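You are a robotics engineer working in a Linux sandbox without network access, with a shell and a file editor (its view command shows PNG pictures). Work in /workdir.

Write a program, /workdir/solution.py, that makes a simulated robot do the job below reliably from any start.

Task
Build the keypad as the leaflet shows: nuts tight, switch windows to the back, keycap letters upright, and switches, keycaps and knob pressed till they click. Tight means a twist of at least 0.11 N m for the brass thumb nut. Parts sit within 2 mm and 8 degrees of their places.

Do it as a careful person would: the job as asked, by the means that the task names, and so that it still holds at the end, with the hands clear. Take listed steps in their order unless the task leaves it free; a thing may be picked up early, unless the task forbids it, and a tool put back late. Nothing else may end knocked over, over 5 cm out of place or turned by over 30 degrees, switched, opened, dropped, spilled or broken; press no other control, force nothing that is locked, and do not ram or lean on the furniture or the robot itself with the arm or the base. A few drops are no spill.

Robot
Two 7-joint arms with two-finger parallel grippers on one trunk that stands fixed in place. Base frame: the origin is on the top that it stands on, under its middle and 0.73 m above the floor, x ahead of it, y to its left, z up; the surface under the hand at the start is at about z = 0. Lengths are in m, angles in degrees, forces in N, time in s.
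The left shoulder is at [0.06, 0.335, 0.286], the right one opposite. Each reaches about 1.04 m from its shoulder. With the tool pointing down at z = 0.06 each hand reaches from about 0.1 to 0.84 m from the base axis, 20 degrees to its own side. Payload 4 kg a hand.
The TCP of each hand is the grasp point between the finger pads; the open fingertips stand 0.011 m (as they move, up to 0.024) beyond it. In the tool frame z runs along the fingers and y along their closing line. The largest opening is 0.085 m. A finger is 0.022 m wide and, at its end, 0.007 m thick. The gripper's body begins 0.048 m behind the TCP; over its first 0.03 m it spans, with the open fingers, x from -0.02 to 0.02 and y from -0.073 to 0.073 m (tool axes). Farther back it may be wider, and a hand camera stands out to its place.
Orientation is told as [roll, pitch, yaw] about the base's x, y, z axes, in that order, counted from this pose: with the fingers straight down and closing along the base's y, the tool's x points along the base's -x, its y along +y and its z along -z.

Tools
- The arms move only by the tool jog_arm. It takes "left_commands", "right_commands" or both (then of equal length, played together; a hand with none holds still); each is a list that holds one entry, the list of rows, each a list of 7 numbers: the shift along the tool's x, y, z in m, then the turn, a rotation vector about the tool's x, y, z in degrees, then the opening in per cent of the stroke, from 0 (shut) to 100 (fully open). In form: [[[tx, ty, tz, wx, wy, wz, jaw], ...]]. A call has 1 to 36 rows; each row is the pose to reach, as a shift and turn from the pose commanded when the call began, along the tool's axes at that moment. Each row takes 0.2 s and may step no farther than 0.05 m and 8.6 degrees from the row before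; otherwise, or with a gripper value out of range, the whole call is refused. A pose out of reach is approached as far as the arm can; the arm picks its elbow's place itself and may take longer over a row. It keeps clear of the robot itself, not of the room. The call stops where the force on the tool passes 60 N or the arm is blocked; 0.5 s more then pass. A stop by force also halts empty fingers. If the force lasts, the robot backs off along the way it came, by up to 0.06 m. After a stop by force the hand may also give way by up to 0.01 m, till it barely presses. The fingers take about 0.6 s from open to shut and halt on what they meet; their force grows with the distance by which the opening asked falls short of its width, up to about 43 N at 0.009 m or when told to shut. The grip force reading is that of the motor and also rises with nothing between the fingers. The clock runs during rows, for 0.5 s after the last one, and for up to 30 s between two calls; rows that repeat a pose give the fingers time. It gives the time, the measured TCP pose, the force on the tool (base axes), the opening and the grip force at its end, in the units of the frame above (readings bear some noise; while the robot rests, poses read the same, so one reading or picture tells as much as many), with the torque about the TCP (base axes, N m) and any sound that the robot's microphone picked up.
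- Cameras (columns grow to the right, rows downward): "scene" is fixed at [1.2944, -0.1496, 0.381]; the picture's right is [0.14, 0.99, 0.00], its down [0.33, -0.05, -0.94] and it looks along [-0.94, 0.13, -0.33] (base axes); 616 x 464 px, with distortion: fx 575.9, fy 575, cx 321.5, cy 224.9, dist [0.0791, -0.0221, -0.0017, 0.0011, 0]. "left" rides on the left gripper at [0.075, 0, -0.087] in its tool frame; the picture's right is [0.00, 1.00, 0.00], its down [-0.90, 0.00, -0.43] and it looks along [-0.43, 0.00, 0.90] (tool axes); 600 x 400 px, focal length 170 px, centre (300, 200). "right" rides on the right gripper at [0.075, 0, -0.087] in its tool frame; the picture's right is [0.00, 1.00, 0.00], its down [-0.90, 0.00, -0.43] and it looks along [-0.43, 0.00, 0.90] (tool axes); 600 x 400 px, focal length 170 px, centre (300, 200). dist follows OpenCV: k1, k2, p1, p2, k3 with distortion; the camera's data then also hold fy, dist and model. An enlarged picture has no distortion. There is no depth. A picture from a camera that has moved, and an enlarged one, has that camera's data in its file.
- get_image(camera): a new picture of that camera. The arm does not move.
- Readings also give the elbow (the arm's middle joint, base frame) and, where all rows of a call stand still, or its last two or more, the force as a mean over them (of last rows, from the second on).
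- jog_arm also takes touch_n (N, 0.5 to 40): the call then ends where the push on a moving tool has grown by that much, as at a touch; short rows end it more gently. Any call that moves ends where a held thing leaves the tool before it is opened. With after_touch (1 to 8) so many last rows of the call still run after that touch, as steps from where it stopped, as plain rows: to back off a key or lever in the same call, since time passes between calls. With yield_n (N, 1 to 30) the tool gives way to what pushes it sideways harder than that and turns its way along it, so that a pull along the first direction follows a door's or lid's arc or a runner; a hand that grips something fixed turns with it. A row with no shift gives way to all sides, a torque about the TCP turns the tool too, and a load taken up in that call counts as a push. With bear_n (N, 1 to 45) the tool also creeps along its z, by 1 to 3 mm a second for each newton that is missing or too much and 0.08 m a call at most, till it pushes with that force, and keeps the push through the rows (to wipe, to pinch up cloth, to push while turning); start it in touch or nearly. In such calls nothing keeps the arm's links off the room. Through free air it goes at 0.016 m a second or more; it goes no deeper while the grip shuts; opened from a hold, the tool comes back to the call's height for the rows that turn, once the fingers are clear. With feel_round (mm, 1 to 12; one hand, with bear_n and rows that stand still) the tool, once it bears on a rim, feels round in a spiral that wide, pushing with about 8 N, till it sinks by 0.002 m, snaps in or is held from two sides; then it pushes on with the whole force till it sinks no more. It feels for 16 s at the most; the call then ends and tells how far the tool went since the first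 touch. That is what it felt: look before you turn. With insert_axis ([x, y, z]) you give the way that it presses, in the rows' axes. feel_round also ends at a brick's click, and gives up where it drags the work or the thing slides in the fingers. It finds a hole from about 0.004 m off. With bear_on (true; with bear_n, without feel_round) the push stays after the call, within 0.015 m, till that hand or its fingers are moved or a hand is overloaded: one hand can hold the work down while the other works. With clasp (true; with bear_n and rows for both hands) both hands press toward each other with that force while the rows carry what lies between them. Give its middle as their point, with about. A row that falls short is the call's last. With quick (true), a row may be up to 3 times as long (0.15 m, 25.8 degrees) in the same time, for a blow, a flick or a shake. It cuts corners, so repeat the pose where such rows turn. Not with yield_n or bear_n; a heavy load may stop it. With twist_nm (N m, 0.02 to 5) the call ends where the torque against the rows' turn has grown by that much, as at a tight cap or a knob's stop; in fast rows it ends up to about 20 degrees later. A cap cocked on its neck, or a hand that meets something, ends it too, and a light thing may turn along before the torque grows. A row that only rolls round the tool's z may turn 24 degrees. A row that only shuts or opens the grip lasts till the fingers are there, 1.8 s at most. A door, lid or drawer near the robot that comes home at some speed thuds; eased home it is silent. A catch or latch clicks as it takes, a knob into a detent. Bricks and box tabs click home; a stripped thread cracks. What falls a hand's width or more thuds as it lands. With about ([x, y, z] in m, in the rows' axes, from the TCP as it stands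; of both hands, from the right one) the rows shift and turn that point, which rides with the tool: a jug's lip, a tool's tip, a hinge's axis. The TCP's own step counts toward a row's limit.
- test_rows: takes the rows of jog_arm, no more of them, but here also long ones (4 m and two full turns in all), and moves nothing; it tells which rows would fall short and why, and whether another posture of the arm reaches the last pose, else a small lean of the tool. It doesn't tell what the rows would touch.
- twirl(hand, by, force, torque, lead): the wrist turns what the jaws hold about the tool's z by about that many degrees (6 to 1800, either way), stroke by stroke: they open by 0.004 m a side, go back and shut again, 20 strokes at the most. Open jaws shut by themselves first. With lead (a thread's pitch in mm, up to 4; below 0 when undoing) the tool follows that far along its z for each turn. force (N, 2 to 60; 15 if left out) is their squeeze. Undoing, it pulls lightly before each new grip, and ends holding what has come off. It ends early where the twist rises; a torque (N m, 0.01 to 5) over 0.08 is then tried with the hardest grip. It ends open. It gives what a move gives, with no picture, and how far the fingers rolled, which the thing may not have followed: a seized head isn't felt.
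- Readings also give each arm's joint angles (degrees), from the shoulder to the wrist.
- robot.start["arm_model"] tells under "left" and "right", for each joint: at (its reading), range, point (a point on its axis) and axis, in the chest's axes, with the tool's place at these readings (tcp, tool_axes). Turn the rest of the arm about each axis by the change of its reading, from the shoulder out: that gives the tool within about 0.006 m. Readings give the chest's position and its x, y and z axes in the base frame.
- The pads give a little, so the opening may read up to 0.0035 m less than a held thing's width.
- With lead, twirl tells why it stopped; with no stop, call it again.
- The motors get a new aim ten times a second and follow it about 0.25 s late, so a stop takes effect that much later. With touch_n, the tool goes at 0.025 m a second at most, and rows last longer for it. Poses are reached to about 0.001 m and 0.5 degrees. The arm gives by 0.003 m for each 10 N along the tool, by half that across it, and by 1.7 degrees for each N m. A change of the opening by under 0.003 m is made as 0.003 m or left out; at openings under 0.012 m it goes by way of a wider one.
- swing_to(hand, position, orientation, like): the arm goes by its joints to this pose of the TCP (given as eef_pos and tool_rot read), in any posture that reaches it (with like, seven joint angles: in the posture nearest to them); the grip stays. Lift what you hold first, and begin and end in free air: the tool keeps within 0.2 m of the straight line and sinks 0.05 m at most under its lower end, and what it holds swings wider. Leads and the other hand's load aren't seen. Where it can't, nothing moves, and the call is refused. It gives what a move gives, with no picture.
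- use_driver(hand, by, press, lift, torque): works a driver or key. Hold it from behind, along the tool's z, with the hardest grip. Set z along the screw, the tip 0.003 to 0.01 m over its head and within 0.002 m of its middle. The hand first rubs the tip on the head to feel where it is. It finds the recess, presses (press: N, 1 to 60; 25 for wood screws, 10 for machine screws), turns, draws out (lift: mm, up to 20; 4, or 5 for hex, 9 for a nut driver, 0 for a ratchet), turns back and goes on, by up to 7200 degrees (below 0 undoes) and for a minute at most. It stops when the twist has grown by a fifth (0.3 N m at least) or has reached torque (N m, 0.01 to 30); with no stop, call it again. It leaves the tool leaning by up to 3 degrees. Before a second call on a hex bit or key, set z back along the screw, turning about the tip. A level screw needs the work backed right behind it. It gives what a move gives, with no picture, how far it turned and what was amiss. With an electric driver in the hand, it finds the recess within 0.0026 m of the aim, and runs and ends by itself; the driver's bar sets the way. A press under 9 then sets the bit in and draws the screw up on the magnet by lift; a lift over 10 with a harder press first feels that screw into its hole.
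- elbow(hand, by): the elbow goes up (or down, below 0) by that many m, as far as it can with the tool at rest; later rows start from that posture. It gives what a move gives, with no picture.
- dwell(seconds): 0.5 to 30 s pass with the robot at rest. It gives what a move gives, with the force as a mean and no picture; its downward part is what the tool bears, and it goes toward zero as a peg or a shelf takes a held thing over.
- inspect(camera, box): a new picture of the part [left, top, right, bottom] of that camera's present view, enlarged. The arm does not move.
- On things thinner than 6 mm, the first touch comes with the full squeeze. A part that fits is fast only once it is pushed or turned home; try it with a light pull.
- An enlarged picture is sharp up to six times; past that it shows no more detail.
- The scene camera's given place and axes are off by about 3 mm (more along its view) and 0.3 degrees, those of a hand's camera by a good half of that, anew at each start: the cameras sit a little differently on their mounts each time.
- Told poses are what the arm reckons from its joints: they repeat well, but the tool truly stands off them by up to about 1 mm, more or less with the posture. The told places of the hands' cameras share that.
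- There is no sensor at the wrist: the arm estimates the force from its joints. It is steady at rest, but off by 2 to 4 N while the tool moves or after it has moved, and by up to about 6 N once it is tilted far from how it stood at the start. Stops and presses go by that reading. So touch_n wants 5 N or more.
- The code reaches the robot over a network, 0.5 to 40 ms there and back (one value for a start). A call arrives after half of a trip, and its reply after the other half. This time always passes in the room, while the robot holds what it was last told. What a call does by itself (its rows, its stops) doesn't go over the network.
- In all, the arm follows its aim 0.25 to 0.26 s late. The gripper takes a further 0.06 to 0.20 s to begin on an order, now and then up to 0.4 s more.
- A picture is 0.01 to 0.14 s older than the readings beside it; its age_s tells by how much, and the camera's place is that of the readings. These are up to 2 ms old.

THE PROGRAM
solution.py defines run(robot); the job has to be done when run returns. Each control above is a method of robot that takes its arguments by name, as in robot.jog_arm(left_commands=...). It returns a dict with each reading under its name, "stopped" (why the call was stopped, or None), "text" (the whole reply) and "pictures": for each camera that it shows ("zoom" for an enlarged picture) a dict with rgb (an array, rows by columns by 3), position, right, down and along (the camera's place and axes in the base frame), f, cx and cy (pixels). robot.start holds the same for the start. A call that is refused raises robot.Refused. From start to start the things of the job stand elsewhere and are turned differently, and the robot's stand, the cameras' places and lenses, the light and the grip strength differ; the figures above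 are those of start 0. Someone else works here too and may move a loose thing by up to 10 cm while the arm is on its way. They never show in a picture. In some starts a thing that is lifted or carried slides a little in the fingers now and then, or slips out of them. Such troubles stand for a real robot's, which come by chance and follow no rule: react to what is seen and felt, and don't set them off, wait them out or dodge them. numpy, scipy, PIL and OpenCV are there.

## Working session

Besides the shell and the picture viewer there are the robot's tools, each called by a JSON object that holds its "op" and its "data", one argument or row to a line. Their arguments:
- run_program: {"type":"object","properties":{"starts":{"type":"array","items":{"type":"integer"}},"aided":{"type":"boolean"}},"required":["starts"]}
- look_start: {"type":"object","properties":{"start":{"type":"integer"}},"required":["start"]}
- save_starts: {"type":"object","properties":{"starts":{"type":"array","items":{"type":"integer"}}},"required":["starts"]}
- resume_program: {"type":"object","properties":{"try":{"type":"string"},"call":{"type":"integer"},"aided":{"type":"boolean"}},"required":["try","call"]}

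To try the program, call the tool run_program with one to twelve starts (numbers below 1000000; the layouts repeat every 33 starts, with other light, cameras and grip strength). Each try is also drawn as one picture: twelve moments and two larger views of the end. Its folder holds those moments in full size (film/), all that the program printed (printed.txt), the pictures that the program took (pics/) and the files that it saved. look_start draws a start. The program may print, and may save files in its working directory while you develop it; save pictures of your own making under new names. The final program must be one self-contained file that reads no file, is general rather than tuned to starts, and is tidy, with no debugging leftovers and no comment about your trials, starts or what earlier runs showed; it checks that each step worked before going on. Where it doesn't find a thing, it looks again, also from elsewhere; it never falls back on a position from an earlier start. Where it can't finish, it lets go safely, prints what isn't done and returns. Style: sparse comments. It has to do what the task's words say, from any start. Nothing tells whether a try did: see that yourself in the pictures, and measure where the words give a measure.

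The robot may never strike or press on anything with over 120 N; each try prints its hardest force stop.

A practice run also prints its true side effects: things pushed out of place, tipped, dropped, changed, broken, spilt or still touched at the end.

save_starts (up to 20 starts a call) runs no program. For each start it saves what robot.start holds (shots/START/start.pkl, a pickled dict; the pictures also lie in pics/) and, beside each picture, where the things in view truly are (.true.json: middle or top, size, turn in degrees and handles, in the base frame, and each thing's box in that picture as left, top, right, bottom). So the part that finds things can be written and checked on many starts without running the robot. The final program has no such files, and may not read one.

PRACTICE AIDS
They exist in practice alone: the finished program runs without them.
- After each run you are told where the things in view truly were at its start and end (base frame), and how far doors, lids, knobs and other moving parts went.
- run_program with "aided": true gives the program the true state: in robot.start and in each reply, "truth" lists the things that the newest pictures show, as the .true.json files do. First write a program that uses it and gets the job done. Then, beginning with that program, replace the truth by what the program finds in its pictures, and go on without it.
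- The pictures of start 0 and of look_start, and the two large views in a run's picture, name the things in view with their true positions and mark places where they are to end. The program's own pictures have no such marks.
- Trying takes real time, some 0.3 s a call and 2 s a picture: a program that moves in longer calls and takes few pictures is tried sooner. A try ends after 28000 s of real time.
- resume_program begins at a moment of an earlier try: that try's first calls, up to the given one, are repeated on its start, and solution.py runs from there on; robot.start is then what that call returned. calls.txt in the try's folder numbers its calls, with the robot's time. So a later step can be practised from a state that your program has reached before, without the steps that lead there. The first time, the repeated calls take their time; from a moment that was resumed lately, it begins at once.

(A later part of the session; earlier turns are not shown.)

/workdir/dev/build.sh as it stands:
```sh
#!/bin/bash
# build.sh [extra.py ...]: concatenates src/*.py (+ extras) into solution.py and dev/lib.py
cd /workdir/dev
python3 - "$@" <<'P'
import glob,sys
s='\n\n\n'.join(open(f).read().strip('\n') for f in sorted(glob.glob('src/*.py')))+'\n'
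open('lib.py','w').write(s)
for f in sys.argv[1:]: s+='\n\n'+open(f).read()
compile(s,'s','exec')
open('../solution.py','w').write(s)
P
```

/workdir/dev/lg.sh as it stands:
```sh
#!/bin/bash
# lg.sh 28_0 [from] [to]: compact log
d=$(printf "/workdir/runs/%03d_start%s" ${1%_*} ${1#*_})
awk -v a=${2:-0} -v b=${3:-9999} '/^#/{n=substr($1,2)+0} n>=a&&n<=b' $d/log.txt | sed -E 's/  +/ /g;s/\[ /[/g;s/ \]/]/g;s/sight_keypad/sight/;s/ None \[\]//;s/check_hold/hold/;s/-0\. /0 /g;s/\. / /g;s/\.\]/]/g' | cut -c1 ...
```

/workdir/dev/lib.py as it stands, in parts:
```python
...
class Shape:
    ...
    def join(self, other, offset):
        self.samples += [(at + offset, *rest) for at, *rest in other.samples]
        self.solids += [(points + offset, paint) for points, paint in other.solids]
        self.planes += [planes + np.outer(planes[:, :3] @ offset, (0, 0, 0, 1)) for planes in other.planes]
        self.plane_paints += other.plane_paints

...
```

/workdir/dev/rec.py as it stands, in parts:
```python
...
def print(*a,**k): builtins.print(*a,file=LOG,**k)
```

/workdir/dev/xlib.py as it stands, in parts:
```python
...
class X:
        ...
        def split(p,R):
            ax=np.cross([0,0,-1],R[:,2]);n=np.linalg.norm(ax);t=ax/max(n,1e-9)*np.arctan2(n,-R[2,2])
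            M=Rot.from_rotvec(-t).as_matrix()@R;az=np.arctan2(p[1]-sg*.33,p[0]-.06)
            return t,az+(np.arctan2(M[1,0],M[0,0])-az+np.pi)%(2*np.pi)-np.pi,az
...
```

```bash
cd /workdir/dev; W=140 bash lg.sh 37_216 700 800; d=/workdir/runs/037_start216; ls $d/o7[2-5]*.jpg; ls -v /workdir/runs/037_start213/o7[6-9]*.jpg
```

```text
#700 t974/1377 sight [438.6 96.2 0] y-113 t0 ag0.92 d[0.2 -0.3 0] r[0 0 0] 
#703 t976/1380 hold w17.2 ag0.81 d[-0.9 0.1 0.5] r[0 -3.8 -0] 
#704 jog err [0.2 0.1 -2.8] F [-0.85 -0.38 -7.24]
#707 t982/1393 press True F[-5.2 -5.9 25.4] 
#713 t990/1404 identify knob [555.9 -155.3 -0] y3 t0 
#713 t990/1404 plan knob r c0.3 lean0 pitch0 tip[0 0 2] 
#717 t993/1406 review knob [556.3 -155.5 -0] y5 t0 ag0.93 
#722 t1000/1412 hold w20.7 ag0.89 d[0 -0.1 0.1] r[0.1 0.5 0] 
#726 t1003/1415 sight [439 96.3 0] y-112 t0 ag0.90 d[0.5 0 -0] r[0 0 0.4] 
#729 t1005/1417 hold w20.7 ag0.98 d[-0.5 -0.2 0.6] r[-0.1 1 0] 
#730 jog err [0.9 -0.4 -6] F [-1.67 -0.65 -1.06] stopped in row 12 (right hand): the forc []
#732 jog err [0.3 -0.3 -5.9] F [-3.57 0.07 -10.02]
#734 jog err [-0.6 -0.2 -5.4] F [-6.14 -0.64 -10.74]
#736 jog err [-0.8 -0.2 -5.2] F [-6.47 0.94 -10]
#741 t1039/1513 sight [439 96.3 0] y-112 t0 ag0.26 d[3.5 3.2 -0] r[0 0 -1.3] !! the keypad is not where it was 
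#741 TROUBLE knob : the keypad is not where it was
#744 t1044/1521 hold w20.4 ag1.00 d[0.4 0 -2.2] r[0.4 8.1 -0] 
#747 t1051/1527 put_aside 
#752 t1054/1531 locate plate None 
#761 t1064/1540 locate plate [442.2 110.3 12.3] y-118 t8 
#765 t1070/1543 identify knob [380 -45.5 -0] y-6 t0 
#765 t1070/1543 plan knob l c0.4 lean0 pitch0 tip[0 0 2] 
#769 t1073/1545 review knob [379.7 -45.5 -0] y-9 t0 ag0.91 
#774 t1079/1551 hold w20.7 ag0.90 d[0.3 -0.1 -0.1] r[0 -0.6 0] 
#778 t1082/1555 sight [442.8 109.7 0] y-117 t0 ag0.76 d[0.6 -0.6 0] r[0 0 0.5] 
#781 t1085/1558 hold w20.7 ag0.95 d[0 -0.2 0.7] r[-0.1 2.1 -0] 
#782 jog err [0.5 -0.1 -1.4] F [-1.51 -0.25 -5.17]
#785 t1091/1570 press True F[-6.2 2.1 21.7] 
#794 t1104/1584 sight [443 109.9 0] y-117 t0 ag0.97 d[0.2 0.2 0] r[0 0 -0] 
#795 t1104/1585 compare green keycap q0.95 d[0 0.3 1.7] 
#796 t1104/1585 compare yellow keycap q0.85 d[0.1 0.2 1.7] 
#797 t1104/1586 compare blue keycap q0.72 d[0 0.3 1.7] 
#798 t1104/1586 compare red keycap q0.75 d[0 0.4 1.7] 
#799 t1104/1586 compare purple keycap q0.97 d[0.1 0.5 1.7] 
#800 t1104/1587 compare knob q0.96 d[0.5 0 -2.1] 
The keypad is built.
/workdir/runs/037_start216/o722.jpg
/workdir/runs/037_start216/o726.jpg
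/workdir/runs/037_start216/o729.jpg
/workdir/runs/037_start216/o741.jpg
/workdir/runs/037_start216/o744.jpg
/workdir/runs/037_start216/o752.jpg
/workdir/runs/037_start213/o770.jpg
```

```bash
cd /workdir/dev; python3 - <<'E'
import cv2,numpy as np
fs=['037_start213/o770','037_start216/o726','037_start216/o729']
ims=[cv2.imread('/workdir/runs/%s.jpg'%f) for f in fs]
a=ims[0];b=np.hstack(ims[1:]);w=max(a.shape[1],b.shape[1])
cv2.imwrite('/tmp/m.png',np.vstack([np.pad(i,((0,0),(0,w-i.shape[1]),(0,0))) for i in (a,b)]))
E
grep -h -A1 'hold.*w20' /workdir/runs/03[2-7]_*/log.txt | grep 'jog err' | sed -E 's/ +/ /g' | awk '{print $4,$5,$6,$7}' | sed 's/F//' | tr '\n' ';' | cut -c1-1500
```

```text
[-0.3 -0. -9.3] ;[-0.3 -0.2 -1.9] ;[ 0.1 -0.3 -9.9];[ 0.2 -0.1 -2.2];[ 0.1 -0.3 -10.4];[ 0.5 0.1 -2.9];[ 0.3 0.3 -10.5];[ 1.1 -0.4 -2.2];[ 0.4 0. -10.6];[-0.3 0.1 -2.4] ;[ 0. -0.1 -2.;[-0.5 0.1 -1.4] ;[-0. -0.1 -9.8] ;[ 0.2 -0.3 -1.7];[ 0.4 -0.5 -2.3];[ 0.4 0.1 -10.3];[ -0. -0.2 -10.;[ 0.4 0.1 -2.2];[ 3.3 -0.1 -3.9];[-0.1 0.2 -2.4] ;[ 0.3 -0.2 -1.9];[ 0.3 0.1 -10.3];[ 0.5 -0.2 -10.2];[ 0.6 -0.4 -2.1];[ 0.4 -0. -1.6];[ 0.8 -0.1 -2.3];[-0.3 -0.4 -2. ];[-0.3 0.2 -9.6] ;[-0.4 0.1 -1. ];[ 0.8 0.2 -3.;[-0.6 0.2 -8.7] ;[-0.2 0. -2.2] ;[ 0.5 -0.3 -1.8];[ -0.1 0. -10.8];[ 0.4 -0.4 -2.6];[ 0.1 -0.1 -9.7];[ 0.2 0.1 -1.8];[-0.7 -0.1 -9. ];[-0.5 0.2 -9.5] ;[-0.5 -0.2 -9.9] ;[ 0.3 -0. -1.8];[-0.2 -0.1 -9.8] ;[ 0.6 -0. -11.5];[ -0. -0.3 -11.4];[ 0.6 0.4 -3.3];[ 0.5 0.3 -10.4];[ 0.9 -0.4 -6.;[ 0.5 -0.1 -1.4];
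```

View /tmp/m.png

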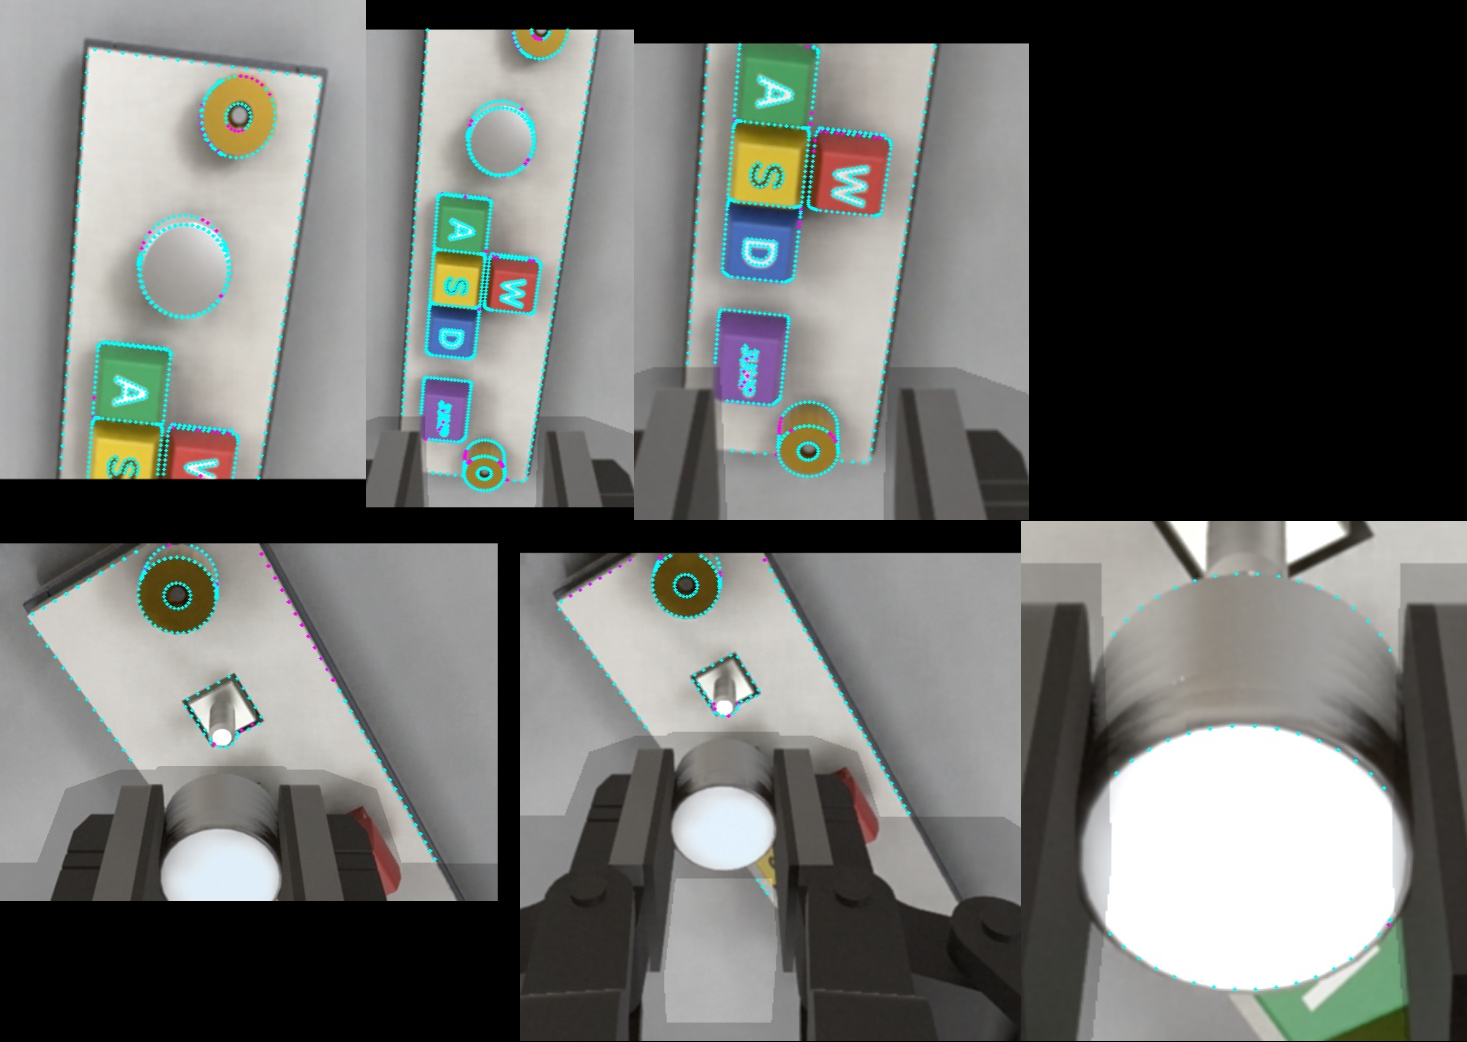

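```bash
cd /workdir/runs/036_start205; python3 - <<'E'
L=[l.split() for l in open('calls.txt')]
s='';t0=0
for i,l in enumerate(L):
    if i%100==0: s+='\n%s t%s '%(l[0],l[1])
    d=float(l[1])-t0;t0=float(l[1])
    c={'jog_arm':'j','swing_to':'S','inspect':'.','twirl':'T'}.get(l[3],'?')
    s+='J' if c=='j' and d>2.6 else c
    if len(l)>4: s+='('+' '.join(l[4:])[:20]+')'
print(s)
E
ls pics | head -5; ls pics | wc -l
```

```text
1 t2.0 jjSjSjj....jj...jj...j....jj...jj...SjSjj...jj...j...jj...SSj...SSj...JSj...Jjjj...Sjj..jj..jj...Jjj
101 t84.6 jj..Sj...JSSj...jjjj...Sj...JjjSj...JSj...jjjj...Sj...JjjSj...jSj...Jjjj...Sj...JjjSj...JSj...jjjj..
201 t179.7 .Sj...JjjSSj...JSSj...jjjj...Sj...JjjSj...JSj...jjjj...Sj...JjjSj...jSj...jjjj...Sj...JjjSj...JSj...
301 t283.2 jjjj...Sj...JjjSj...JSj...Jjjj...Sjj..jj..jj...Jjjjj..SSj.Sj.jSj.Jjjj.Sj..jj.Jjjjj..JSjjSj..jjJj..jJ
401 t406.5 j..jJj..jJj..jJj..jJj..jJj..jTJj..jTjj..jjj..SjSj.jSj.Jjjj.SSj..jj.JjJjjjj..jSjjSj..jJJj..jJj..jJj..
501 t596.8 jJj..jJj..jJj..jJj..jTjj..jjj..SjSj.jSj.Jjjj.SSSj.JjjSj.jSj.Jjjj.Sj..jj.JjJjJjJjjjjjjjjjj..jSjjjjjjj
601 t786.2 jjSj.jSj.Jjjj.SSj.JjjSSj.jSSj.Jjjj.Sj..jj.JjjjjjjSj.SSj.jSj.Jjjj.Sj..jj.JjjjjjjjSj.Sj.jSj.Jjjj.SSj..
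701 t934.2 jj.JjjjjjjjjSj.SSj.jSj.Jjjj.Sj..jj.JjjjjjjjSj.jSj.Jjjj.Sj..jj.JjjjjjjjjSj.Jjjj.Sj..jj.JjjjjjSj.Jjjj.
801 t1072.9 Sj..jj.JjjjjjjSj.Jjjj.Sj..jj.JjjjjjjjjSj.jjjj.SSj..jj.JjJjjjjjjSSj.jSj.jjjj.Sj..jj.JjjjjjjjjSj......
901 t1201.8 ...
000_left.json
000_left.png
000_right.json
000_right.png
000_scene.json
626
```

```bash
cd /workdir/dev; W=130 bash lg.sh 37_205 60 300 | grep -v 'locate\|review'; for d in /workdir/runs/03[47]_*; do echo -n "${d##*/}:$(grep -c 'plan plate' $d/log.txt)/$(grep -c 'plan board' $d/log.txt)/$(grep -c 'plan base' $d/log.txt) "; done
```

```text
#63 t46/77 awkwardness 0.0 [491.8 -61 -0.1] y4 t0 
#69 t55/87 plan board l c0.7 lean0 pitch0 tip[-46 0 2.6] 
#82 t67/97 hold w12.0 ag0.96 d[-0.1 0.4 0.8] r[-0.1 0.1 0] 
#91 t73/103 sight [492.1 -60.7 -0.1] y4 t0 ag0.92 d[0.3 0.3 0] r[0 0 -0] 
#96 t75/106 hold w12.0 ag0.99 d[-0.3 0.5 1.2] r[-0.1 -0.3 -0.1] 
#97 jog err [0.4 -0.2 -2.1] F [-2.41 1.11 -4.39]
#103 t83/115 sight [492.1 -60.6 -0.1] y4 t0 ag0.78 d[0 0.1 -0] r[0 0 0] 
#103 t83/115 height board -0.17 ag0.96 d[0.3 0 -0.2] r[-0.2 -0.1 -0.1] 
#108 t87/120 plan plate r c1.9 lean0 pitch0 tip[0 0 0.7] 
#122 t104/131 hold w52.0 ag0.95 d[0.3 0.3 -0.8] r[-0.1 0.1 -0.2] 
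#127 t107/136 hold w52.0 ag0.98 d[0 -0.4 0.2] r[0 0.1 0.5] 
#130 t113/141 put_aside 
#135 t116/145 plan plate r c2.2 lean0 pitch0 tip[0 0 0.7] 
#148 t127/155 hold w52.0 ag0.98 d[0.3 0.3 -0.1] r[-0.1 -0.1 0] 
#153 t132/160 hold w52.0 ag0.94 d[0.1 -0.1 -0.1] r[0 0 0] 
#156 t138/165 put_aside 
#162 t142/169 plan plate r c2.2 lean0 pitch0 tip[0 0 0.7] 
#175 t153/178 hold w52.0 ag0.95 d[0.5 0.5 -0.2] r[-0.2 -0.3 -0.1] 
#180 t156/183 hold w52.0 ag0.95 d[-0.3 -0.3 0.2] r[-0.1 0 -0] 
#183 t162/186 put_aside 
#188 t165/193 plan plate r c2.5 lean0 pitch0 tip[0 0 0.7] 
#201 t179/204 hold w52.0 ag0.95 d[0.3 0.3 -0] r[-0.1 -0.1 0.1] 
#206 t182/208 hold w52.0 ag0.95 d[0.4 -0.1 0.2] r[0.1 0.1 -0] 
#209 t188/212 put_aside 
#215 t194/221 plan plate r c2.5 lean0 pitch0 tip[0 0 0.7] 
#229 t210/233 hold w52.0 ag0.97 d[0.2 0 -0.5] r[0 -0.2 0.2] 
#234 t214/238 hold w52.0 ag0.97 d[-0.6 0 0.1] r[0 0 0.1] 
#237 t220/242 put_aside 
#242 t224/248 plan plate l c2.3 lean0 pitch0 tip[0 0 0.7] 
#256 t241/260 hold w52.0 ag0.99 d[-0.3 -0.1 -0.1] r[0 0.2 0] 
#265 t248/267 sight [492 -60.4 -0.1] y4 t0 ag0.88 d[-0.1 0.2 0] r[0 0 -0] 
#270 t250/269 hold w52.0 ag1.00 d[0.2 -0.1 0.3] r[-0.1 0.1 -0] 
#271 jog err [-0.1 -0.2 -2.7] F [0.32 2.14 -4.4]
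#277 t257/281 sight [492.2 -60 -0.1] y4 t0 ag0.88 d[0.2 0.4 -0] r[0 0 -0] 
#277 t257/281 height plate 0.28 ag0.99 d[0.1 0.1 0.3] r[0 0.2 -0] 
#280 t260/283 identify yellow keycap [458.5 88.3 0] y97 t0 
#283 t262/285 identify left nut [465 2.4 0] y-5 t0 
#283 t262/285 plan left nut l c0.6 lean0 pitch0 tip[0 0 1.5] 
#292 t272/295 hold w15.5 ag0.98 d[0.2 0 0.4] r[0 -1.6 0] 
#296 t274/298 sight [492.1 -60.8 -0.1] y4 t0 ag0.88 d[0.1 -0.4 0] r[0 0 -0] 
#299 t276/300 hold w15.5 ag0.93 d[-0.5 0.1 0.4] r[0 0 0] 
#300 jog err [-0.3 0.3 -2.6] F [-1.23 1.86 -5.24]
034_start135:1/1/1 034_start136:3/1/1 034_start137:1/1/1 034_start140:3/1/1 034_start141:35/1/1 034_start142:1/1/1 034_start145:3/1/0 034_start158:2/2/1 034_start162:1/1/0 034_start163:1/1/1 037_start204:5/1/1 037_start205:6/1/0 037_start209:1/1/0 037_start210:1/1/0 037_start211:7/1/0 037_start212:2/1/0 037_start213:1/1/0 037_start214:2/2/0 037_start215:4/2/1 037_start216:2/1/0 
```

```bash
cd /workdir/dev; cat rp.py; W=110 bash lg.sh 34_141 60 700 | grep 'plan plate\|TROUBLE\|put_aside\|LOST' | cut -c1-80 | head -40 | tr '\n' ';'; echo;  W=110 bash lg.sh 37_211 60 300 | grep 'plan plate\|TROUBLE\|put_aside\|LOST' | cut -c1-80| tr '\n' ';'; grep 'review plate' /workdir/runs/037_start205/log.txt
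```

```text
import pickle,glob,cv2,numpy as np,os,sys
np.set_printoptions(precision=2,suppress=True,linewidth=200)
def folder(n):
    n=str(n)
    if '_' in n: a,b=n.split('_');return '/workdir/runs/%03d_start%s'%(int(a),b)
    return glob.glob('/workdir/runs/%03d_*'%int(n))[0]
class End(BaseException): pass
class Replay:
    class Refused(Exception): pass
    def __init__(s,n,strict=True):
        s.d=folder(n);s.start,s.log,*pre=pickle.load(open(s.d+'/rec.pkl','rb'));s.n=0;s.strict=strict
        files=sorted((f for f in glob.glob(s.d+'/pics/*.png') if not os.path.basename(f).startswith('000_')),key=lambda f:int(os.path.basename(f).split('_')[0]))
        if pre and pre[0]: files=[f for i,f in Replay(pre[0][0]).files.items() if i<pre[0][1]]+files
        idx=[i for i,(n,k,r) in enumerate(s.log) if not isinstance(r,str) and r['pictures']]
        s.files=dict(zip(idx,files))
        if len(idx)!=len(files): print('pictures',len(idx),'files',len(files))
    def reply(s,i):
        r=s.log[i][2]
        return {**r,'pictures':{c:{**p,'rgb':cv2.imread(s.files[i])[...,::-1].copy()} for c,p in r['pictures'].items()}}
    def __getattr__(s,name):
        def g(**k):
            if s.n>=len(s.log): raise End('end of log')
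            n,k0,r=s.log[s.n]
            if n!=name: raise End(f'diverged at {s.n+1}: {name} vs {n}')
            s.n+=1
            if isinstance(r,str): raise s.Refused(r)
            return s.reply(s.n-1)
        return g
def calls(n,a=1,b=9999):
    R=Replay(n)
    for i,(name,k,r) in enumerate(R.log,1):
        if not a<=i<=b: continue
        if name=="inspect": print(i,os.path.basename(R.files.get(i-1,"pic")),k["camera"][0],end=" | ");continue
        h=k.get('hand') or ('left' if 'left_commands' in k else 'right')
        if isinstance(r,str): print('\n',i,name,'REFUSED',r,{a:np.round(b,3) if a!='hand' else b for a,b in k.items()});continue
        extra=[l[:200] for l in r['text'].split('\n') if not l.startswith(('left_','right_','chest','clock','left joints allow','right joints allow'))]
        arg=np.round(r[h+'_joint angles']) if name=='swing_to' else np.round(np.array(k[h+'_commands'][0][-1])*[1e3,1e3,1e3,1,1,1,.85],1)[[0,1,2,5,6]].tolist() if name=='jog_arm' else ''
        print(i,name[:5],h[0],r['clock'],arg,*[f'{a}={b}' for a,b in k.items() if np.ndim(b)==0 and a!='hand'],'->',np.array(r[h+'_eef_pos'])*1e3,'F',r[h+'_contact_force'],'T',r[h+'_ft_torque'][2],'w%.1f'%(r[h+'_gripper_width']*1e3),*[e[:90] for e in extra])
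if __name__=='__main__': calls(sys.argv[1],*map(int,sys.argv[2:]))
#85 t80/129 put_aside ;#136 t130/211 plan plate l c2.8 lean0 pitch0 tip[0 0 0.7] ;#152 LOST in swing_to w42.3 z108 True;#152 TROUBLE plate : the plate is not where it should be;#160 t162/259 plan plate r c1.8 lean23 pitch0 tip[0 0 0.7] ;#168 t173/268 plan plate ;#168 TROUBLE plate : no hand can take the plate;#173 t176/274 plan plate r c4.7 lean28 pitch0 tip[60 0 0.7] ;#179 t182/280 plan plate ;#179 TROUBLE plate : no hand can take the plate;#184 t188/287 plan plate ;#184 TROUBLE plate : no hand can take the plate;#190 t197/297 plan plate ;#190 TROUBLE plate : no hand can take the plate;#195 t206/308 plan plate ;#195 TROUBLE plate : no hand can take the plate;#200 t213/316 plan plate ;#200 TROUBLE plate : no hand can take the plate;#206 t221/324 plan plate ;#206 TROUBLE plate : no hand can take the plate;#222 t243/344 plan plate ;#222 TROUBLE plate : no hand can take the plate;#227 t249/351 plan plate ;#227 TROUBLE plate : no hand can take the plate;#232 t255/358 plan plate ;#232 TROUBLE plate : no hand can take the plate;#238 t264/366 plan plate ;#238 TROUBLE plate : no hand can take the plate;#243 t269/373 plan plate r c3.3 lean28 pitch0 tip[30 0 0.7] ;#249 t275/378 plan plate ;#249 TROUBLE plate : no hand can take the plate;#256 t284/388 plan plate ;#256 TROUBLE plate : no hand can take the plate;#261 t288/393 plan plate ;#261 TROUBLE plate : no hand can take the plate;#266 t294/400 plan plate r c4.8 lean32 pitch0 tip[45 0 0.7] ;#274 t306/409 plan plate ;#274 TROUBLE plate : no hand can take the plate;#281 t315/417 plan plate ;#281 TROUBLE plate : no hand can take the plate;
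#109 t113/133 plan plate l c1.8 lean0 pitch0 tip[0 0 0.7] ;#131 t141/155 put_aside ;#136 t143/161 plan plate l c2.7 lean0 pitch0 tip[0 0 0.7] ;#157 t164/178 put_aside ;#163 t168/183 plan plate l c2.5 lean0 pitch0 tip[0 0 0.7] ;#184 t191/202 put_aside ;#189 t193/207 plan plate l c2.3 lean0 pitch0 tip[0 0 0.7] ;#210 t216/226 put_aside ;#215 t219/232 plan plate r c2.8 lean0 pitch0 tip[0 0 0.7] ;#238 t248/254 put_aside ;#243 t251/258 plan plate r c2.2 lean0 pitch0 tip[0 0 0.7] ;#264 t271/274 put_aside ;#269 t275/279 plan plate r c2.3 lean0 pitch0 tip[0 0 0.7] ;#115 t97/126 review plate [211.1  33.2  16.1] y26 t0 ag0.99  
#141 t121/149 review plate [ 350.1 -164.8    0.1] y-20 t0 ag1.00  
#168 t147/173 review plate [334.9  75.8   0.1] y-60 t0 ag1.00  
#194 t172/198 review plate [ 365.1 -194.4    0.1] y-60 t0 ag1.00  
#222 t204/227 review plate [ 350.  -180.1    0.1] y-40 t0 ag1.00  
#249 t235/255 review plate [ 350.  -179.8   -0. ] y-0 t0 ag1.00  
```

```bash
cd /workdir/runs/036_start205; python3 - <<'E'
import glob,os,cv2,numpy as np
L=[l.split() for l in open('calls.txt')]
idx=[int(l[0]) for l in L if l[3]=='inspect']
files=sorted((f for f in glob.glob('pics/*.png') if not os.path.basename(f).startswith('000_')),key=lambda f:int(os.path.basename(f).split('_')[0]))
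print(len(idx),len(files))
sel=[(i,f) for i,f in zip(idx,files) if 555<i<600];print(sel)
ims=[cv2.resize(cv2.imread(f),(540,360)) for i,f in sel]
for im,(i,f) in zip(ims,sel): cv2.putText(im,str(i),(5,20),0,.7,(0,0,255),2)
ims=ims[-6:]
cv2.imwrite('/tmp/m.png',np.vstack([np.hstack(ims[:3]),np.hstack(ims[3:])]))
print([(l[0],l[1]) for l in L[568:603]])
E
```

```text
310 310
[(556, 'pics/605_zoom.png'), (560, 'pics/610_zoom.png'), (565, 'pics/615_zoom.png'), (568, 'pics/618_zoom.png'), (569, 'pics/619_zoom.png'), (572, 'pics/622_zoom.png'), (590, 'pics/641_zoom.png'), (591, 'pics/642_zoom.png')]
[('569', '734.6'), ('570', '735.6'), ('571', '736.3'), ('572', '736.3'), ('573', '739.3'), ('574', '740.0'), ('575', '747.7'), ('576', '748.4'), ('577', '756.1'), ('578', '756.8'), ('579', '764.5'), ('580', '765.4'), ('581', '766.3'), ('582', '767.2'), ('583', '768.1'), ('584', '769.1'), ('585', '770.0'), ('586', '770.9'), ('587', '772.0'), ('588', '773.9'), ('589', '774.6'), ('590', '774.7'), ('591', '774.7'), ('592', '776.3'), ('593', '777.3'), ('594', '779.8'), ('595', '780.7'), ('596', '781.6'), ('597', '782.6'), ('598', '783.5'), ('599', '784.4'), ('600', '785.3'), ('601', '786.2'), ('602', '788.7'), ('603', '792.2')]
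```

View /tmp/m.png

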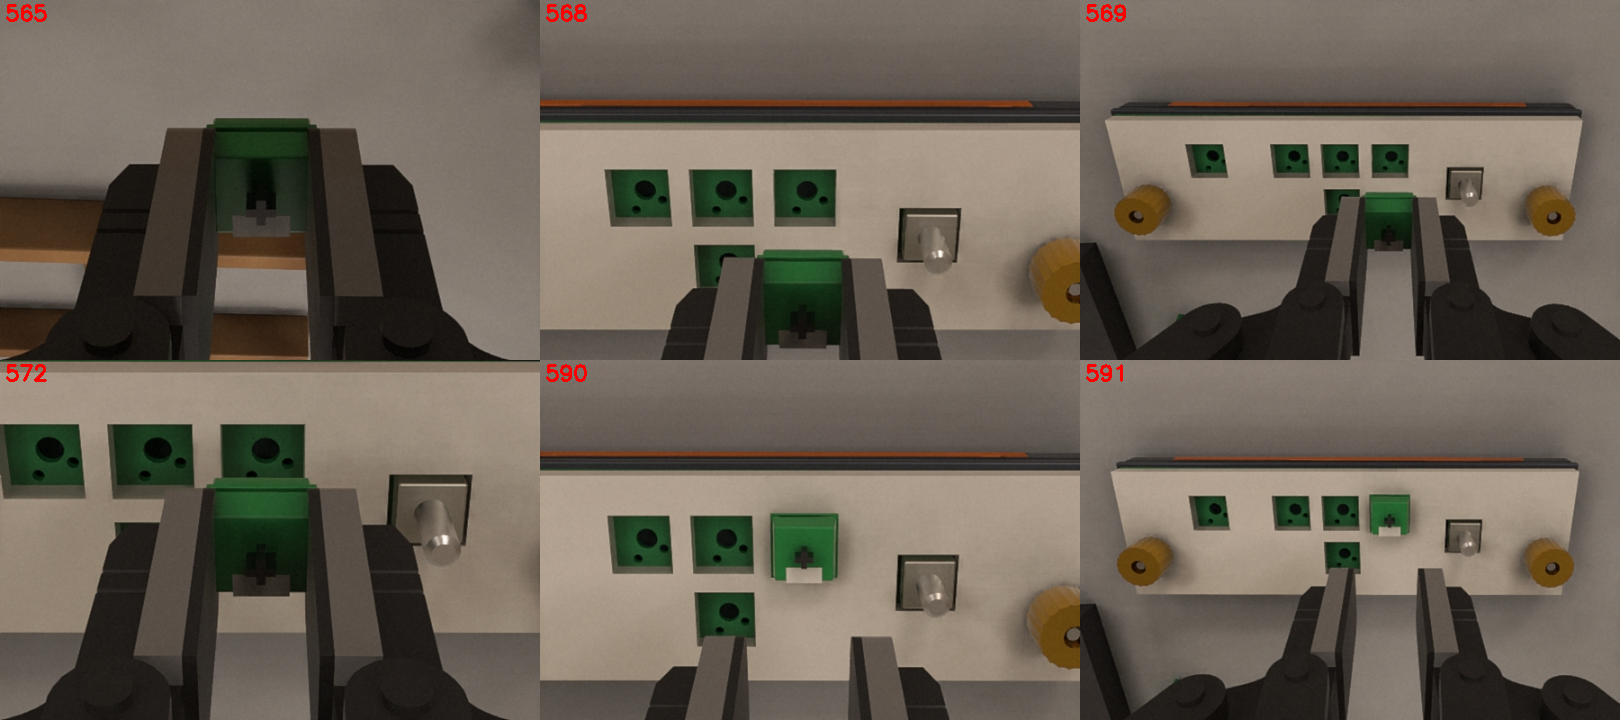

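```bash
cd /workdir/runs/036_start205; python3 - <<'E'
L=[l.split() for l in open('calls.txt')]
s='';t0=0
for i,l in enumerate(L):
    d=float(l[1])-t0;t0=float(l[1])
    if i<360 or 560<i<602: continue
    if i%60==0: s+='\n%s: '%(l[0])
    c={'jog_arm':'','swing_to':'S','inspect':'.','twirl':'T'}.get(l[3],'?')
    s+=c if c in('.','S') else '%s%d '%(c,round(d*10))
print(s)
E
cd /workdir/runs; grep -h 'press ' 03[2-7]_*/log.txt | sed -E 's/.*F\[(.*)\].*/\1/' | awk '{print int($3)}' | sort -n | uniq -c | tail -12 | tr '\n' ';'; grep -h 'press ' 037_start205/log.txt
```

```text
361: .18 S7 .26 13 17 7 .S8 ..11 7 .29 7 19 19 7 ..34 S23 11 S7 ..16 25 108 7 ..8 109 7 ..8 107 7 ..8 107 8 ..8 108 7 ..8 111 
421: 7 ..8 112 7 ..8 T83 26 7 ..8 T116 7 7 ..9 11 7 ..S17 S7 .15 S7 .28 11 17 7 .SS7 ..11 7 .30 7 77 7 14 19 7 ..22 S24 11 
481: S7 ..17 27 108 7 ..13 109 7 ..9 112 8 ..9 111 7 ..10 112 7 ..13 117 14 ..9 112 8 ..9 T154 24 8 ..9 13 7 ..S17 S7 .14 S8 .
541: 26 13 17 7 .SSS7 .29 11 19 S8 .13 S7 .28 S8 .17 S7 .28 11 17 7 .SS8 .29 13 19 SS7 .17 SS7 .27 13 17 7 .S7 ..9 8 .29 9 9 9 17 16 19 S8 .SS7 .21 S7 .
661: 26 11 18 7 .S7 ..10 7 .30 9 9 9 9 19 16 19 S7 .S7 .16 S7 .28 11 17 7 .SS7 ..12 7 .29 10 9 9 9 9 23 17 19 S7 .SS8 .17 
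721: S7 .29 11 17 7 .S8 ..13 7 .30 9 9 9 9 19 17 19 S7 .17 S7 .28 11 17 7 .S6 ..13 8 .29 9 9 9 9 22 13 19 15 S7 .27 13 17 8 .S
781: 7 ..11 7 .30 9 11 18 19 14 S7 .28 11 19 7 .S8 ..16 7 .30 9 9 13 14 19 13 S8 .28 13 17 7 .S7 ..14 7 .29 9 9 9 10 19 13 19 13 S8 
841: .26 13 17 7 .SS7 ..14 7 .29 7 77 9 9 9 17 14 19 SS7 .13 S7 .26 11 17 7 .S7 ..20 7 .30 9 9 9 9 9 22 13 19 S8 ......
901: ...
     21 29;     20 30;     14 31;      7 32;      9 33;      3 34;      4 35;      4 36;      1 37;      2 47;      1 49;      1 51;#502 t665/1011 press True F[-9.3 -5.  24.1]  
#550 t741/1080 press True F[-8.6  8.  26.1]  
#581 t781/1124 press True F[-11.   -7.   30.7]  
#613 t826/1184 press True F[-6.7  9.7 30.4]  
#662 t893/1250 press True F[-13.9  -6.2  28.5]  
#690 t936/1315 press True F[-7.8 -1.7 26.4]  
#732 t992/1384 press True F[-7.7 -2.4 17.1]  
#755 t1026/1426 press True F[-9.  -3.9 21.4]  
#781 t1064/1489 press True F[-6.3  7.1 21.2]  
#812 t1107/1562 press True F[-11.5  -6.3  31.8]  
```

```bash
cd /workdir/runs/036_start205; sed -n 505,530p calls.txt | tr '\n' ';'; ls film; cd /workdir/dev; W=130 bash lg.sh 37_205 385 450 | grep -v sight
```

```text
505 608.6 s inspect;506 609.6 s jog_arm;507 620.8 s jog_arm;508 621.5 s jog_arm;509 621.5 s inspect;510 621.5 s inspect;511 622.8 s jog_arm;512 634.5 s jog_arm;513 635.9 s jog_arm;514 635.9 s inspect;515 636.0 s inspect;516 636.9 s jog_arm;517 648.1 s jog_arm;518 648.9 s jog_arm;519 648.9 s inspect;520 648.9 s inspect;521 649.8 s jog_arm;522 665.2 s twirl;523 667.6 s jog_arm;524 668.4 s jog_arm;525 668.4 s inspect;526 668.4 s inspect;527 669.3 s jog_arm;528 670.6 s jog_arm;529 671.3 s jog_arm;530 671.3 s inspect;00_0s.png
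01_34s.png
02_88s.png
03_130s.png
04_182s.png
05_256s.png
06_406s.png
07_569s.png
08_720s.png
09_850s.png
10_1046s.png
11_1202s.png
#389 t443/709 hold w16.0 ag0.99 d[-0.3 -0.1 -0.1] r[0 -0.1 -0] 
#390 jog err [-0.3 -0.2 -2.3] F [-1.39 -2.94 -4.85]
#396 t451/718 height right nut 5.53 ag0.88 d[0.1 0.2 1.1] r[0 0 -0.4] 
#399 t461/726 poke l c0.9 lean15 pitch15 tip[-72 47 6.9] 
#404 t466/730 height right nut 5.17 ag0.92 d[0 0 2.9] r[-0.1 0.2 0.3] 
#443 twirl ['fingers rolled: 149.0', 'strokes: 2']
#449 twirl ['fingers rolled: 2.0', 'strokes: 2', 'stopped: the twist at the wrist rose to the torque asked for']
```

```bash
cd /workdir/dev; python3 rp.py 37_205 397 452 | tr '|' '\n' | grep -v png | cut -c1-170; cat > ../solution.py <<'E'
def run(robot):
    print(robot.start['text'])
    for c in ('scene','left','right'): robot.get_image(camera=c)
E
```

```text
397 jog_a l 453.3 [0.0, 0.0, 0.0, 0.0, 0.0] -> [573.2 -51.2  99.5] F [0.6, 0.5, 1.6] T -0.27 w0.0
398 swing l 458.9 [ 48.  37.  -5. 105.  29.  32. 102.] -> [417.1 -18.8  75.4] F [1.4, 0.7, -0.2] T -0.26 w0.0
399 jog_a l 461.2 [10.6, -0.0, 39.6, 0.0, 0.0] touch_n=15 -> [416.8 -18.8  34.4] F [0.6, 1.0, -0.2] T -0.1 w0.0
400 jog_a r 462.5 [0.0, 0.0, 0.0, 0.0, 24.2] -> [ 585.1 -328.2  441. ] F [-2.0, -0.6, 0.8] T -0.05 w24.0
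401 swing r 465.4 [ 28.  48.  -0.  72.   1.  59. -27.] -> [574.6 -52.8  96. ] F [-2.0, -0.9, 0.1] T 0.17 w24.0
402 jog_a r 466.1 [0.0, 0.0, 0.0, 0.0, 24.2] -> [574.7 -52.9  96. ] F [-1.9, -0.8, 0.1] T 0.17 w24.0
 405 jog_a r 467.9 [0.0, 0.0, 0.0, -75.0, 24.2] -> [575.4 -53.   95.7] F [-1.6, 0.7, -1.3] T 0.29 w24.0
406 jog_a r 470.4 [0.0, -1.1, 45.0, 0.1, 24.2] touch_n=15 -> [573.8 -52.6  50.9] F [-1.3, -1.1, 0.3] T 0.25 w24.0
407 jog_a r 481.4 [0.0, 0.0, 0.0, 0.0, 24.2] -> [573.8 -52.6  51.4] F [-2.9, 1.2, -1.0] T 0.28 w24.5
408 jog_a r 482.1 [0.0, 0.0, 0.0, 0.0, 24.2] -> [573.5 -52.8  50.9] F [-3.6, 0.1, -1.0] T 0.24 w24.5
 411 jog_a r 483.1 [0.5, -2.0, 0.0, -0.5, 24.2] -> [571.7 -51.3  51.1] F [-2.2, -1.5, -2.2] T 0.11 w24.5
412 jog_a r 494.1 [0.0, 0.0, 0.0, 0.0, 24.2] -> [571.8 -51.8  51.2] F [-2.5, 0.5, 0.6] T -0.09 w24.5
413 jog_a r 494.8 [0.0, 0.0, 0.0, 0.0, 24.2] -> [571.5 -51.6  51.1] F [-2.7, 0.9, 0.4] T -0.03 w24.5
 416 jog_a r 495.8 [-1.0, -0.5, 0.0, 0.3, 24.2] -> [570.9 -52.5  51. ] F [-0.9, 0.4, -0.6] T 0.02 w24.5
417 jog_a r 507.4 [0.0, 0.0, 0.0, 0.0, 24.2] -> [571.  -52.7  51.2] F [-2.5, -1.6, -0.5] T -0.05 w24.5
418 jog_a r 508.1 [0.0, 0.0, 0.0, 0.0, 24.2] -> [570.8 -52.3  50.8] F [-2.0, -1.4, -0.1] T 0.07 w24.5
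 421 jog_a r 509.4 [-0.2, -1.0, 0.0, -0.0, 24.2] -> [569.5 -52.6  50.9] F [-1.4, -1.9, -1.7] T 0.14 w24.5
422 jog_a r 520.7 [0.0, 0.0, 0.0, 0.0, 24.2] -> [570.7 -53.7  51. ] F [-2.5, -0.1, -1.7] T 0.15 w24.5
423 jog_a r 521.4 [0.0, 0.0, 0.0, 0.0, 24.2] -> [569.8 -53.   51.3] F [-3.0, -0.8, -1.4] T 0.13 w24.5
 426 jog_a r 522.7 [-1.1, -1.4, 0.0, 0.2, 24.2] -> [568.3 -53.   51.5] F [-1.6, -1.7, -1.2] T 0.24 w24.5
427 jog_a r 533.6 [0.0, 0.0, 0.0, 0.0, 24.2] -> [568.8 -53.9  51.5] F [-3.0, -0.9, -0.3] T -0.06 w24.5
428 jog_a r 534.3 [0.0, 0.0, 0.0, 0.0, 24.2] -> [568.4 -53.2  51.1] F [-3.3, -0.1, -0.4] T 0.2 w24.5
 431 jog_a r 535.3 [-0.2, -1.3, 0.0, 0.1, 24.2] -> [566.8 -53.6  51.2] F [-3.9, -0.2, -0.5] T 0.14 w24.5
432 jog_a r 546.3 [0.0, 0.0, 0.0, 0.0, 24.2] -> [567.6 -53.   51. ] F [-1.9, 0.7, -1.6] T 0.08 w24.5
433 jog_a r 547.0 [0.0, 0.0, 0.0, 0.0, 24.2] -> [567.3 -52.6  51. ] F [-1.9, 0.5, -1.7] T 0.17 w24.5
 436 jog_a r 548.0 [0.8, -2.2, 0.0, -0.4, 24.2] -> [565.  -52.4  51.4] F [-2.4, -1.2, -0.7] T 0.17 w24.5
437 jog_a r 558.8 [0.0, 0.0, 0.0, 0.0, 24.2] -> [565.4 -52.4  51.6] F [-3.9, -0.2, -0.7] T -0.04 w24.5
438 jog_a r 559.5 [0.0, 0.0, 0.0, 0.0, 24.2] -> [565.1 -51.9  51.2] F [-3.4, 0.4, -0.7] T -0.05 w24.5
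 441 jog_a r 560.9 [-0.2, -1.6, 0.0, -0.0, 24.2] -> [563.6 -51.8  51.2] F [-3.2, 0.9, -0.3] T 0.25 w24.5
442 twirl r 575.5  by=150.0 lead=0.8 torque=0.2 -> [563.9 -51.5  50.9] F [-4.4, 1.5, 1.8] T 0.14 w23.5 fingers rolled: 149.0 strokes: 2
443 jog_a r 577.3 [0.0, 0.0, 0.0, -89.7, 24.2] -> [564.4 -51.9  51.2] F [-2.2, -0.4, -0.3] T 0.12 w23.5
444 jog_a r 578.0 [0.0, 0.0, 0.0, 0.0, 24.2] -> [563.9 -52.1  50.8] F [-1.7, -0.8, -1.1] T 0.08 w23.5
 447 jog_a r 579.0 [-0.6, -0.3, -0.1, 0.1, 24.2] -> [563.9 -52.1  51. ] F [-1.8, -0.7, -1.2] T 0.06 w23.5
448 twirl r 590.4  by=150.0 lead=0.8 torque=0.2 -> [563.9 -52.3  51. ] F [-4.7, -0.1, 0.4] T 0.16 w24.5 fingers rolled: 2.0 strokes: 2 stopped: the twist at the wrist ros
449 jog_a r 591.1 [0.0, 0.0, 0.0, -12.1, 24.2] -> [564.  -52.4  51.3] F [-2.7, 0.8, -0.7] T 0.12 w24.5
450 jog_a r 591.9 [0.0, 0.0, 0.0, 0.0, 24.2] -> [563.9 -52.2  51.1] F [-2.7, 0.8, -0.7] T 0.11 w24.5
 
```

{"op": "resume_program", "data": {
  "try": "036_start205",
  "call": 512
}}

```text
start 205: the program ran to its end; ended at 635 s after 3 calls; force stops 0; side effects: none; picture: runs/038_start205/film.png
truly, at the start (base frame, m): keypad base middle [0.492, -0.06, 0.016], turned 4.0 degrees; keypad circuit board middle [0.234, -0.148, 0.01], turned -21.0 degrees; switch plate middle [0.211, 0.034, 0.019], turned 26.0 degrees; brass thumb nut middle [0.333, -0.052, 0.006], turned 109.0 degrees; brass thumb nut middle [0.465, 0.002, 0.006], turned -146.0 degrees; yellow key switch middle [0.817, 0.132, 0.009], turned 92.0 degrees; red key switch middle [0.653, 0.14, 0.009], turned 153.0 degrees; green key switch middle [0.876, -0.071, 0.009], turned -168.0 degrees; blue key switch middle [0.403, 0.132, 0.009], turned -83.0 degrees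; purple key switch middle [0.524, 0.049, 0.009], turned 115.0 degrees; yellow keycap middle [0.459, 0.088, 0.005], turned 97.0 degrees; red keycap middle [0.658, -0.173, 0.005], turned -162.0 degrees; green keycap middle [0.569, 0.033, 0.005], turned 79.0 degrees; blue keycap middle [0.639, 0.072, 0.019], turned -49.0 degrees; purple keycap middle [0.687, 0.058, 0.019], turned 49.0 degrees; volume knob middle [0.488, -0.237, 0.008], turned 158.0 degrees
truly, at the end (base frame, m): keypad base middle [0.489, -0.061, 0.016], turned 1.0 degrees; keypad circuit board middle [0.489, -0.061, 0.024], turned 1.0 degrees; switch plate middle [0.489, -0.062, 0.018], turned 2.0 degrees; brass thumb nut middle [0.566, -0.051, 0.028], turned -144.0 degrees; brass thumb nut middle [0.41, -0.055, 0.027], turned -164.0 degrees; yellow key switch middle [0.817, 0.132, 0.009], turned 92.0 degrees; red key switch middle [0.653, 0.14, 0.009], turned 153.0 degrees; green key switch middle [0.876, -0.071, 0.009], turned -168.0 degrees; blue key switch middle [0.403, 0.132, 0.009], turned -83.0 degrees; purple key switch middle [0.524, 0.049, 0.009], turned 115.0 degrees; yellow keycap middle [0.459, 0.088, 0.005], turned 97.0 degrees; red keycap middle [0.658, -0.173, 0.005], turned -162.0 degrees; green keycap middle [0.569, 0.033, 0.005], turned 79.0 degrees; blue keycap middle [0.639, 0.072, 0.019], turned -49.0 degrees; purple keycap middle [0.687, 0.058, 0.019], turned 49.0 degrees; volume knob middle [0.488, -0.237, 0.008], turned 158.0 degrees
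clock: 634.5
left_eef_pos: [0.4171, -0.018, 0.0343]
left_tool_rot: [0.0, -15.0, 1.3]
left_contact_force: [1.5, 1.6, 0.6]
left_ft_torque: [-0.46, 0.03, -0.3]
left_gripper_width: 0.0
left_grasp_force: 33.2
left_joint angles: [49.6, 41.8, -2.7, 106.3, 32.2, 26.3, 98.9]
left_elbow: [0.2459, 0.1201, 0.6]
right_eef_pos: [0.5669, -0.0522, 0.0509]
right_tool_rot: [-0.1, -0.1, -104.0]
right_contact_force: [-1.6, 1.4, -1.0]
right_ft_torque: [-0.36, -0.09, 0.14]
right_gripper_width: 0.0245
right_grasp_force: 0.0
right_joint angles: [5.3, 62.1, -50.5, 74.6, 48.6, 65.5, 15.8]
right_elbow: [0.429, -0.3041, 0.4871]
right joints allow a turn about the tool's z of: [240.0, -170.0]
chest position: [0.0, 0.0001, 0.2859]
chest axes: [[1.0, 0.0, 0.0], [0.0, 1.0, 0.0], [0.0, 0.0, 1.0]]
```

```bash
cd /workdir/dev; bash build.sh; cmp ../solution.py snap/36.py && echo restored
```

```text
restored
```

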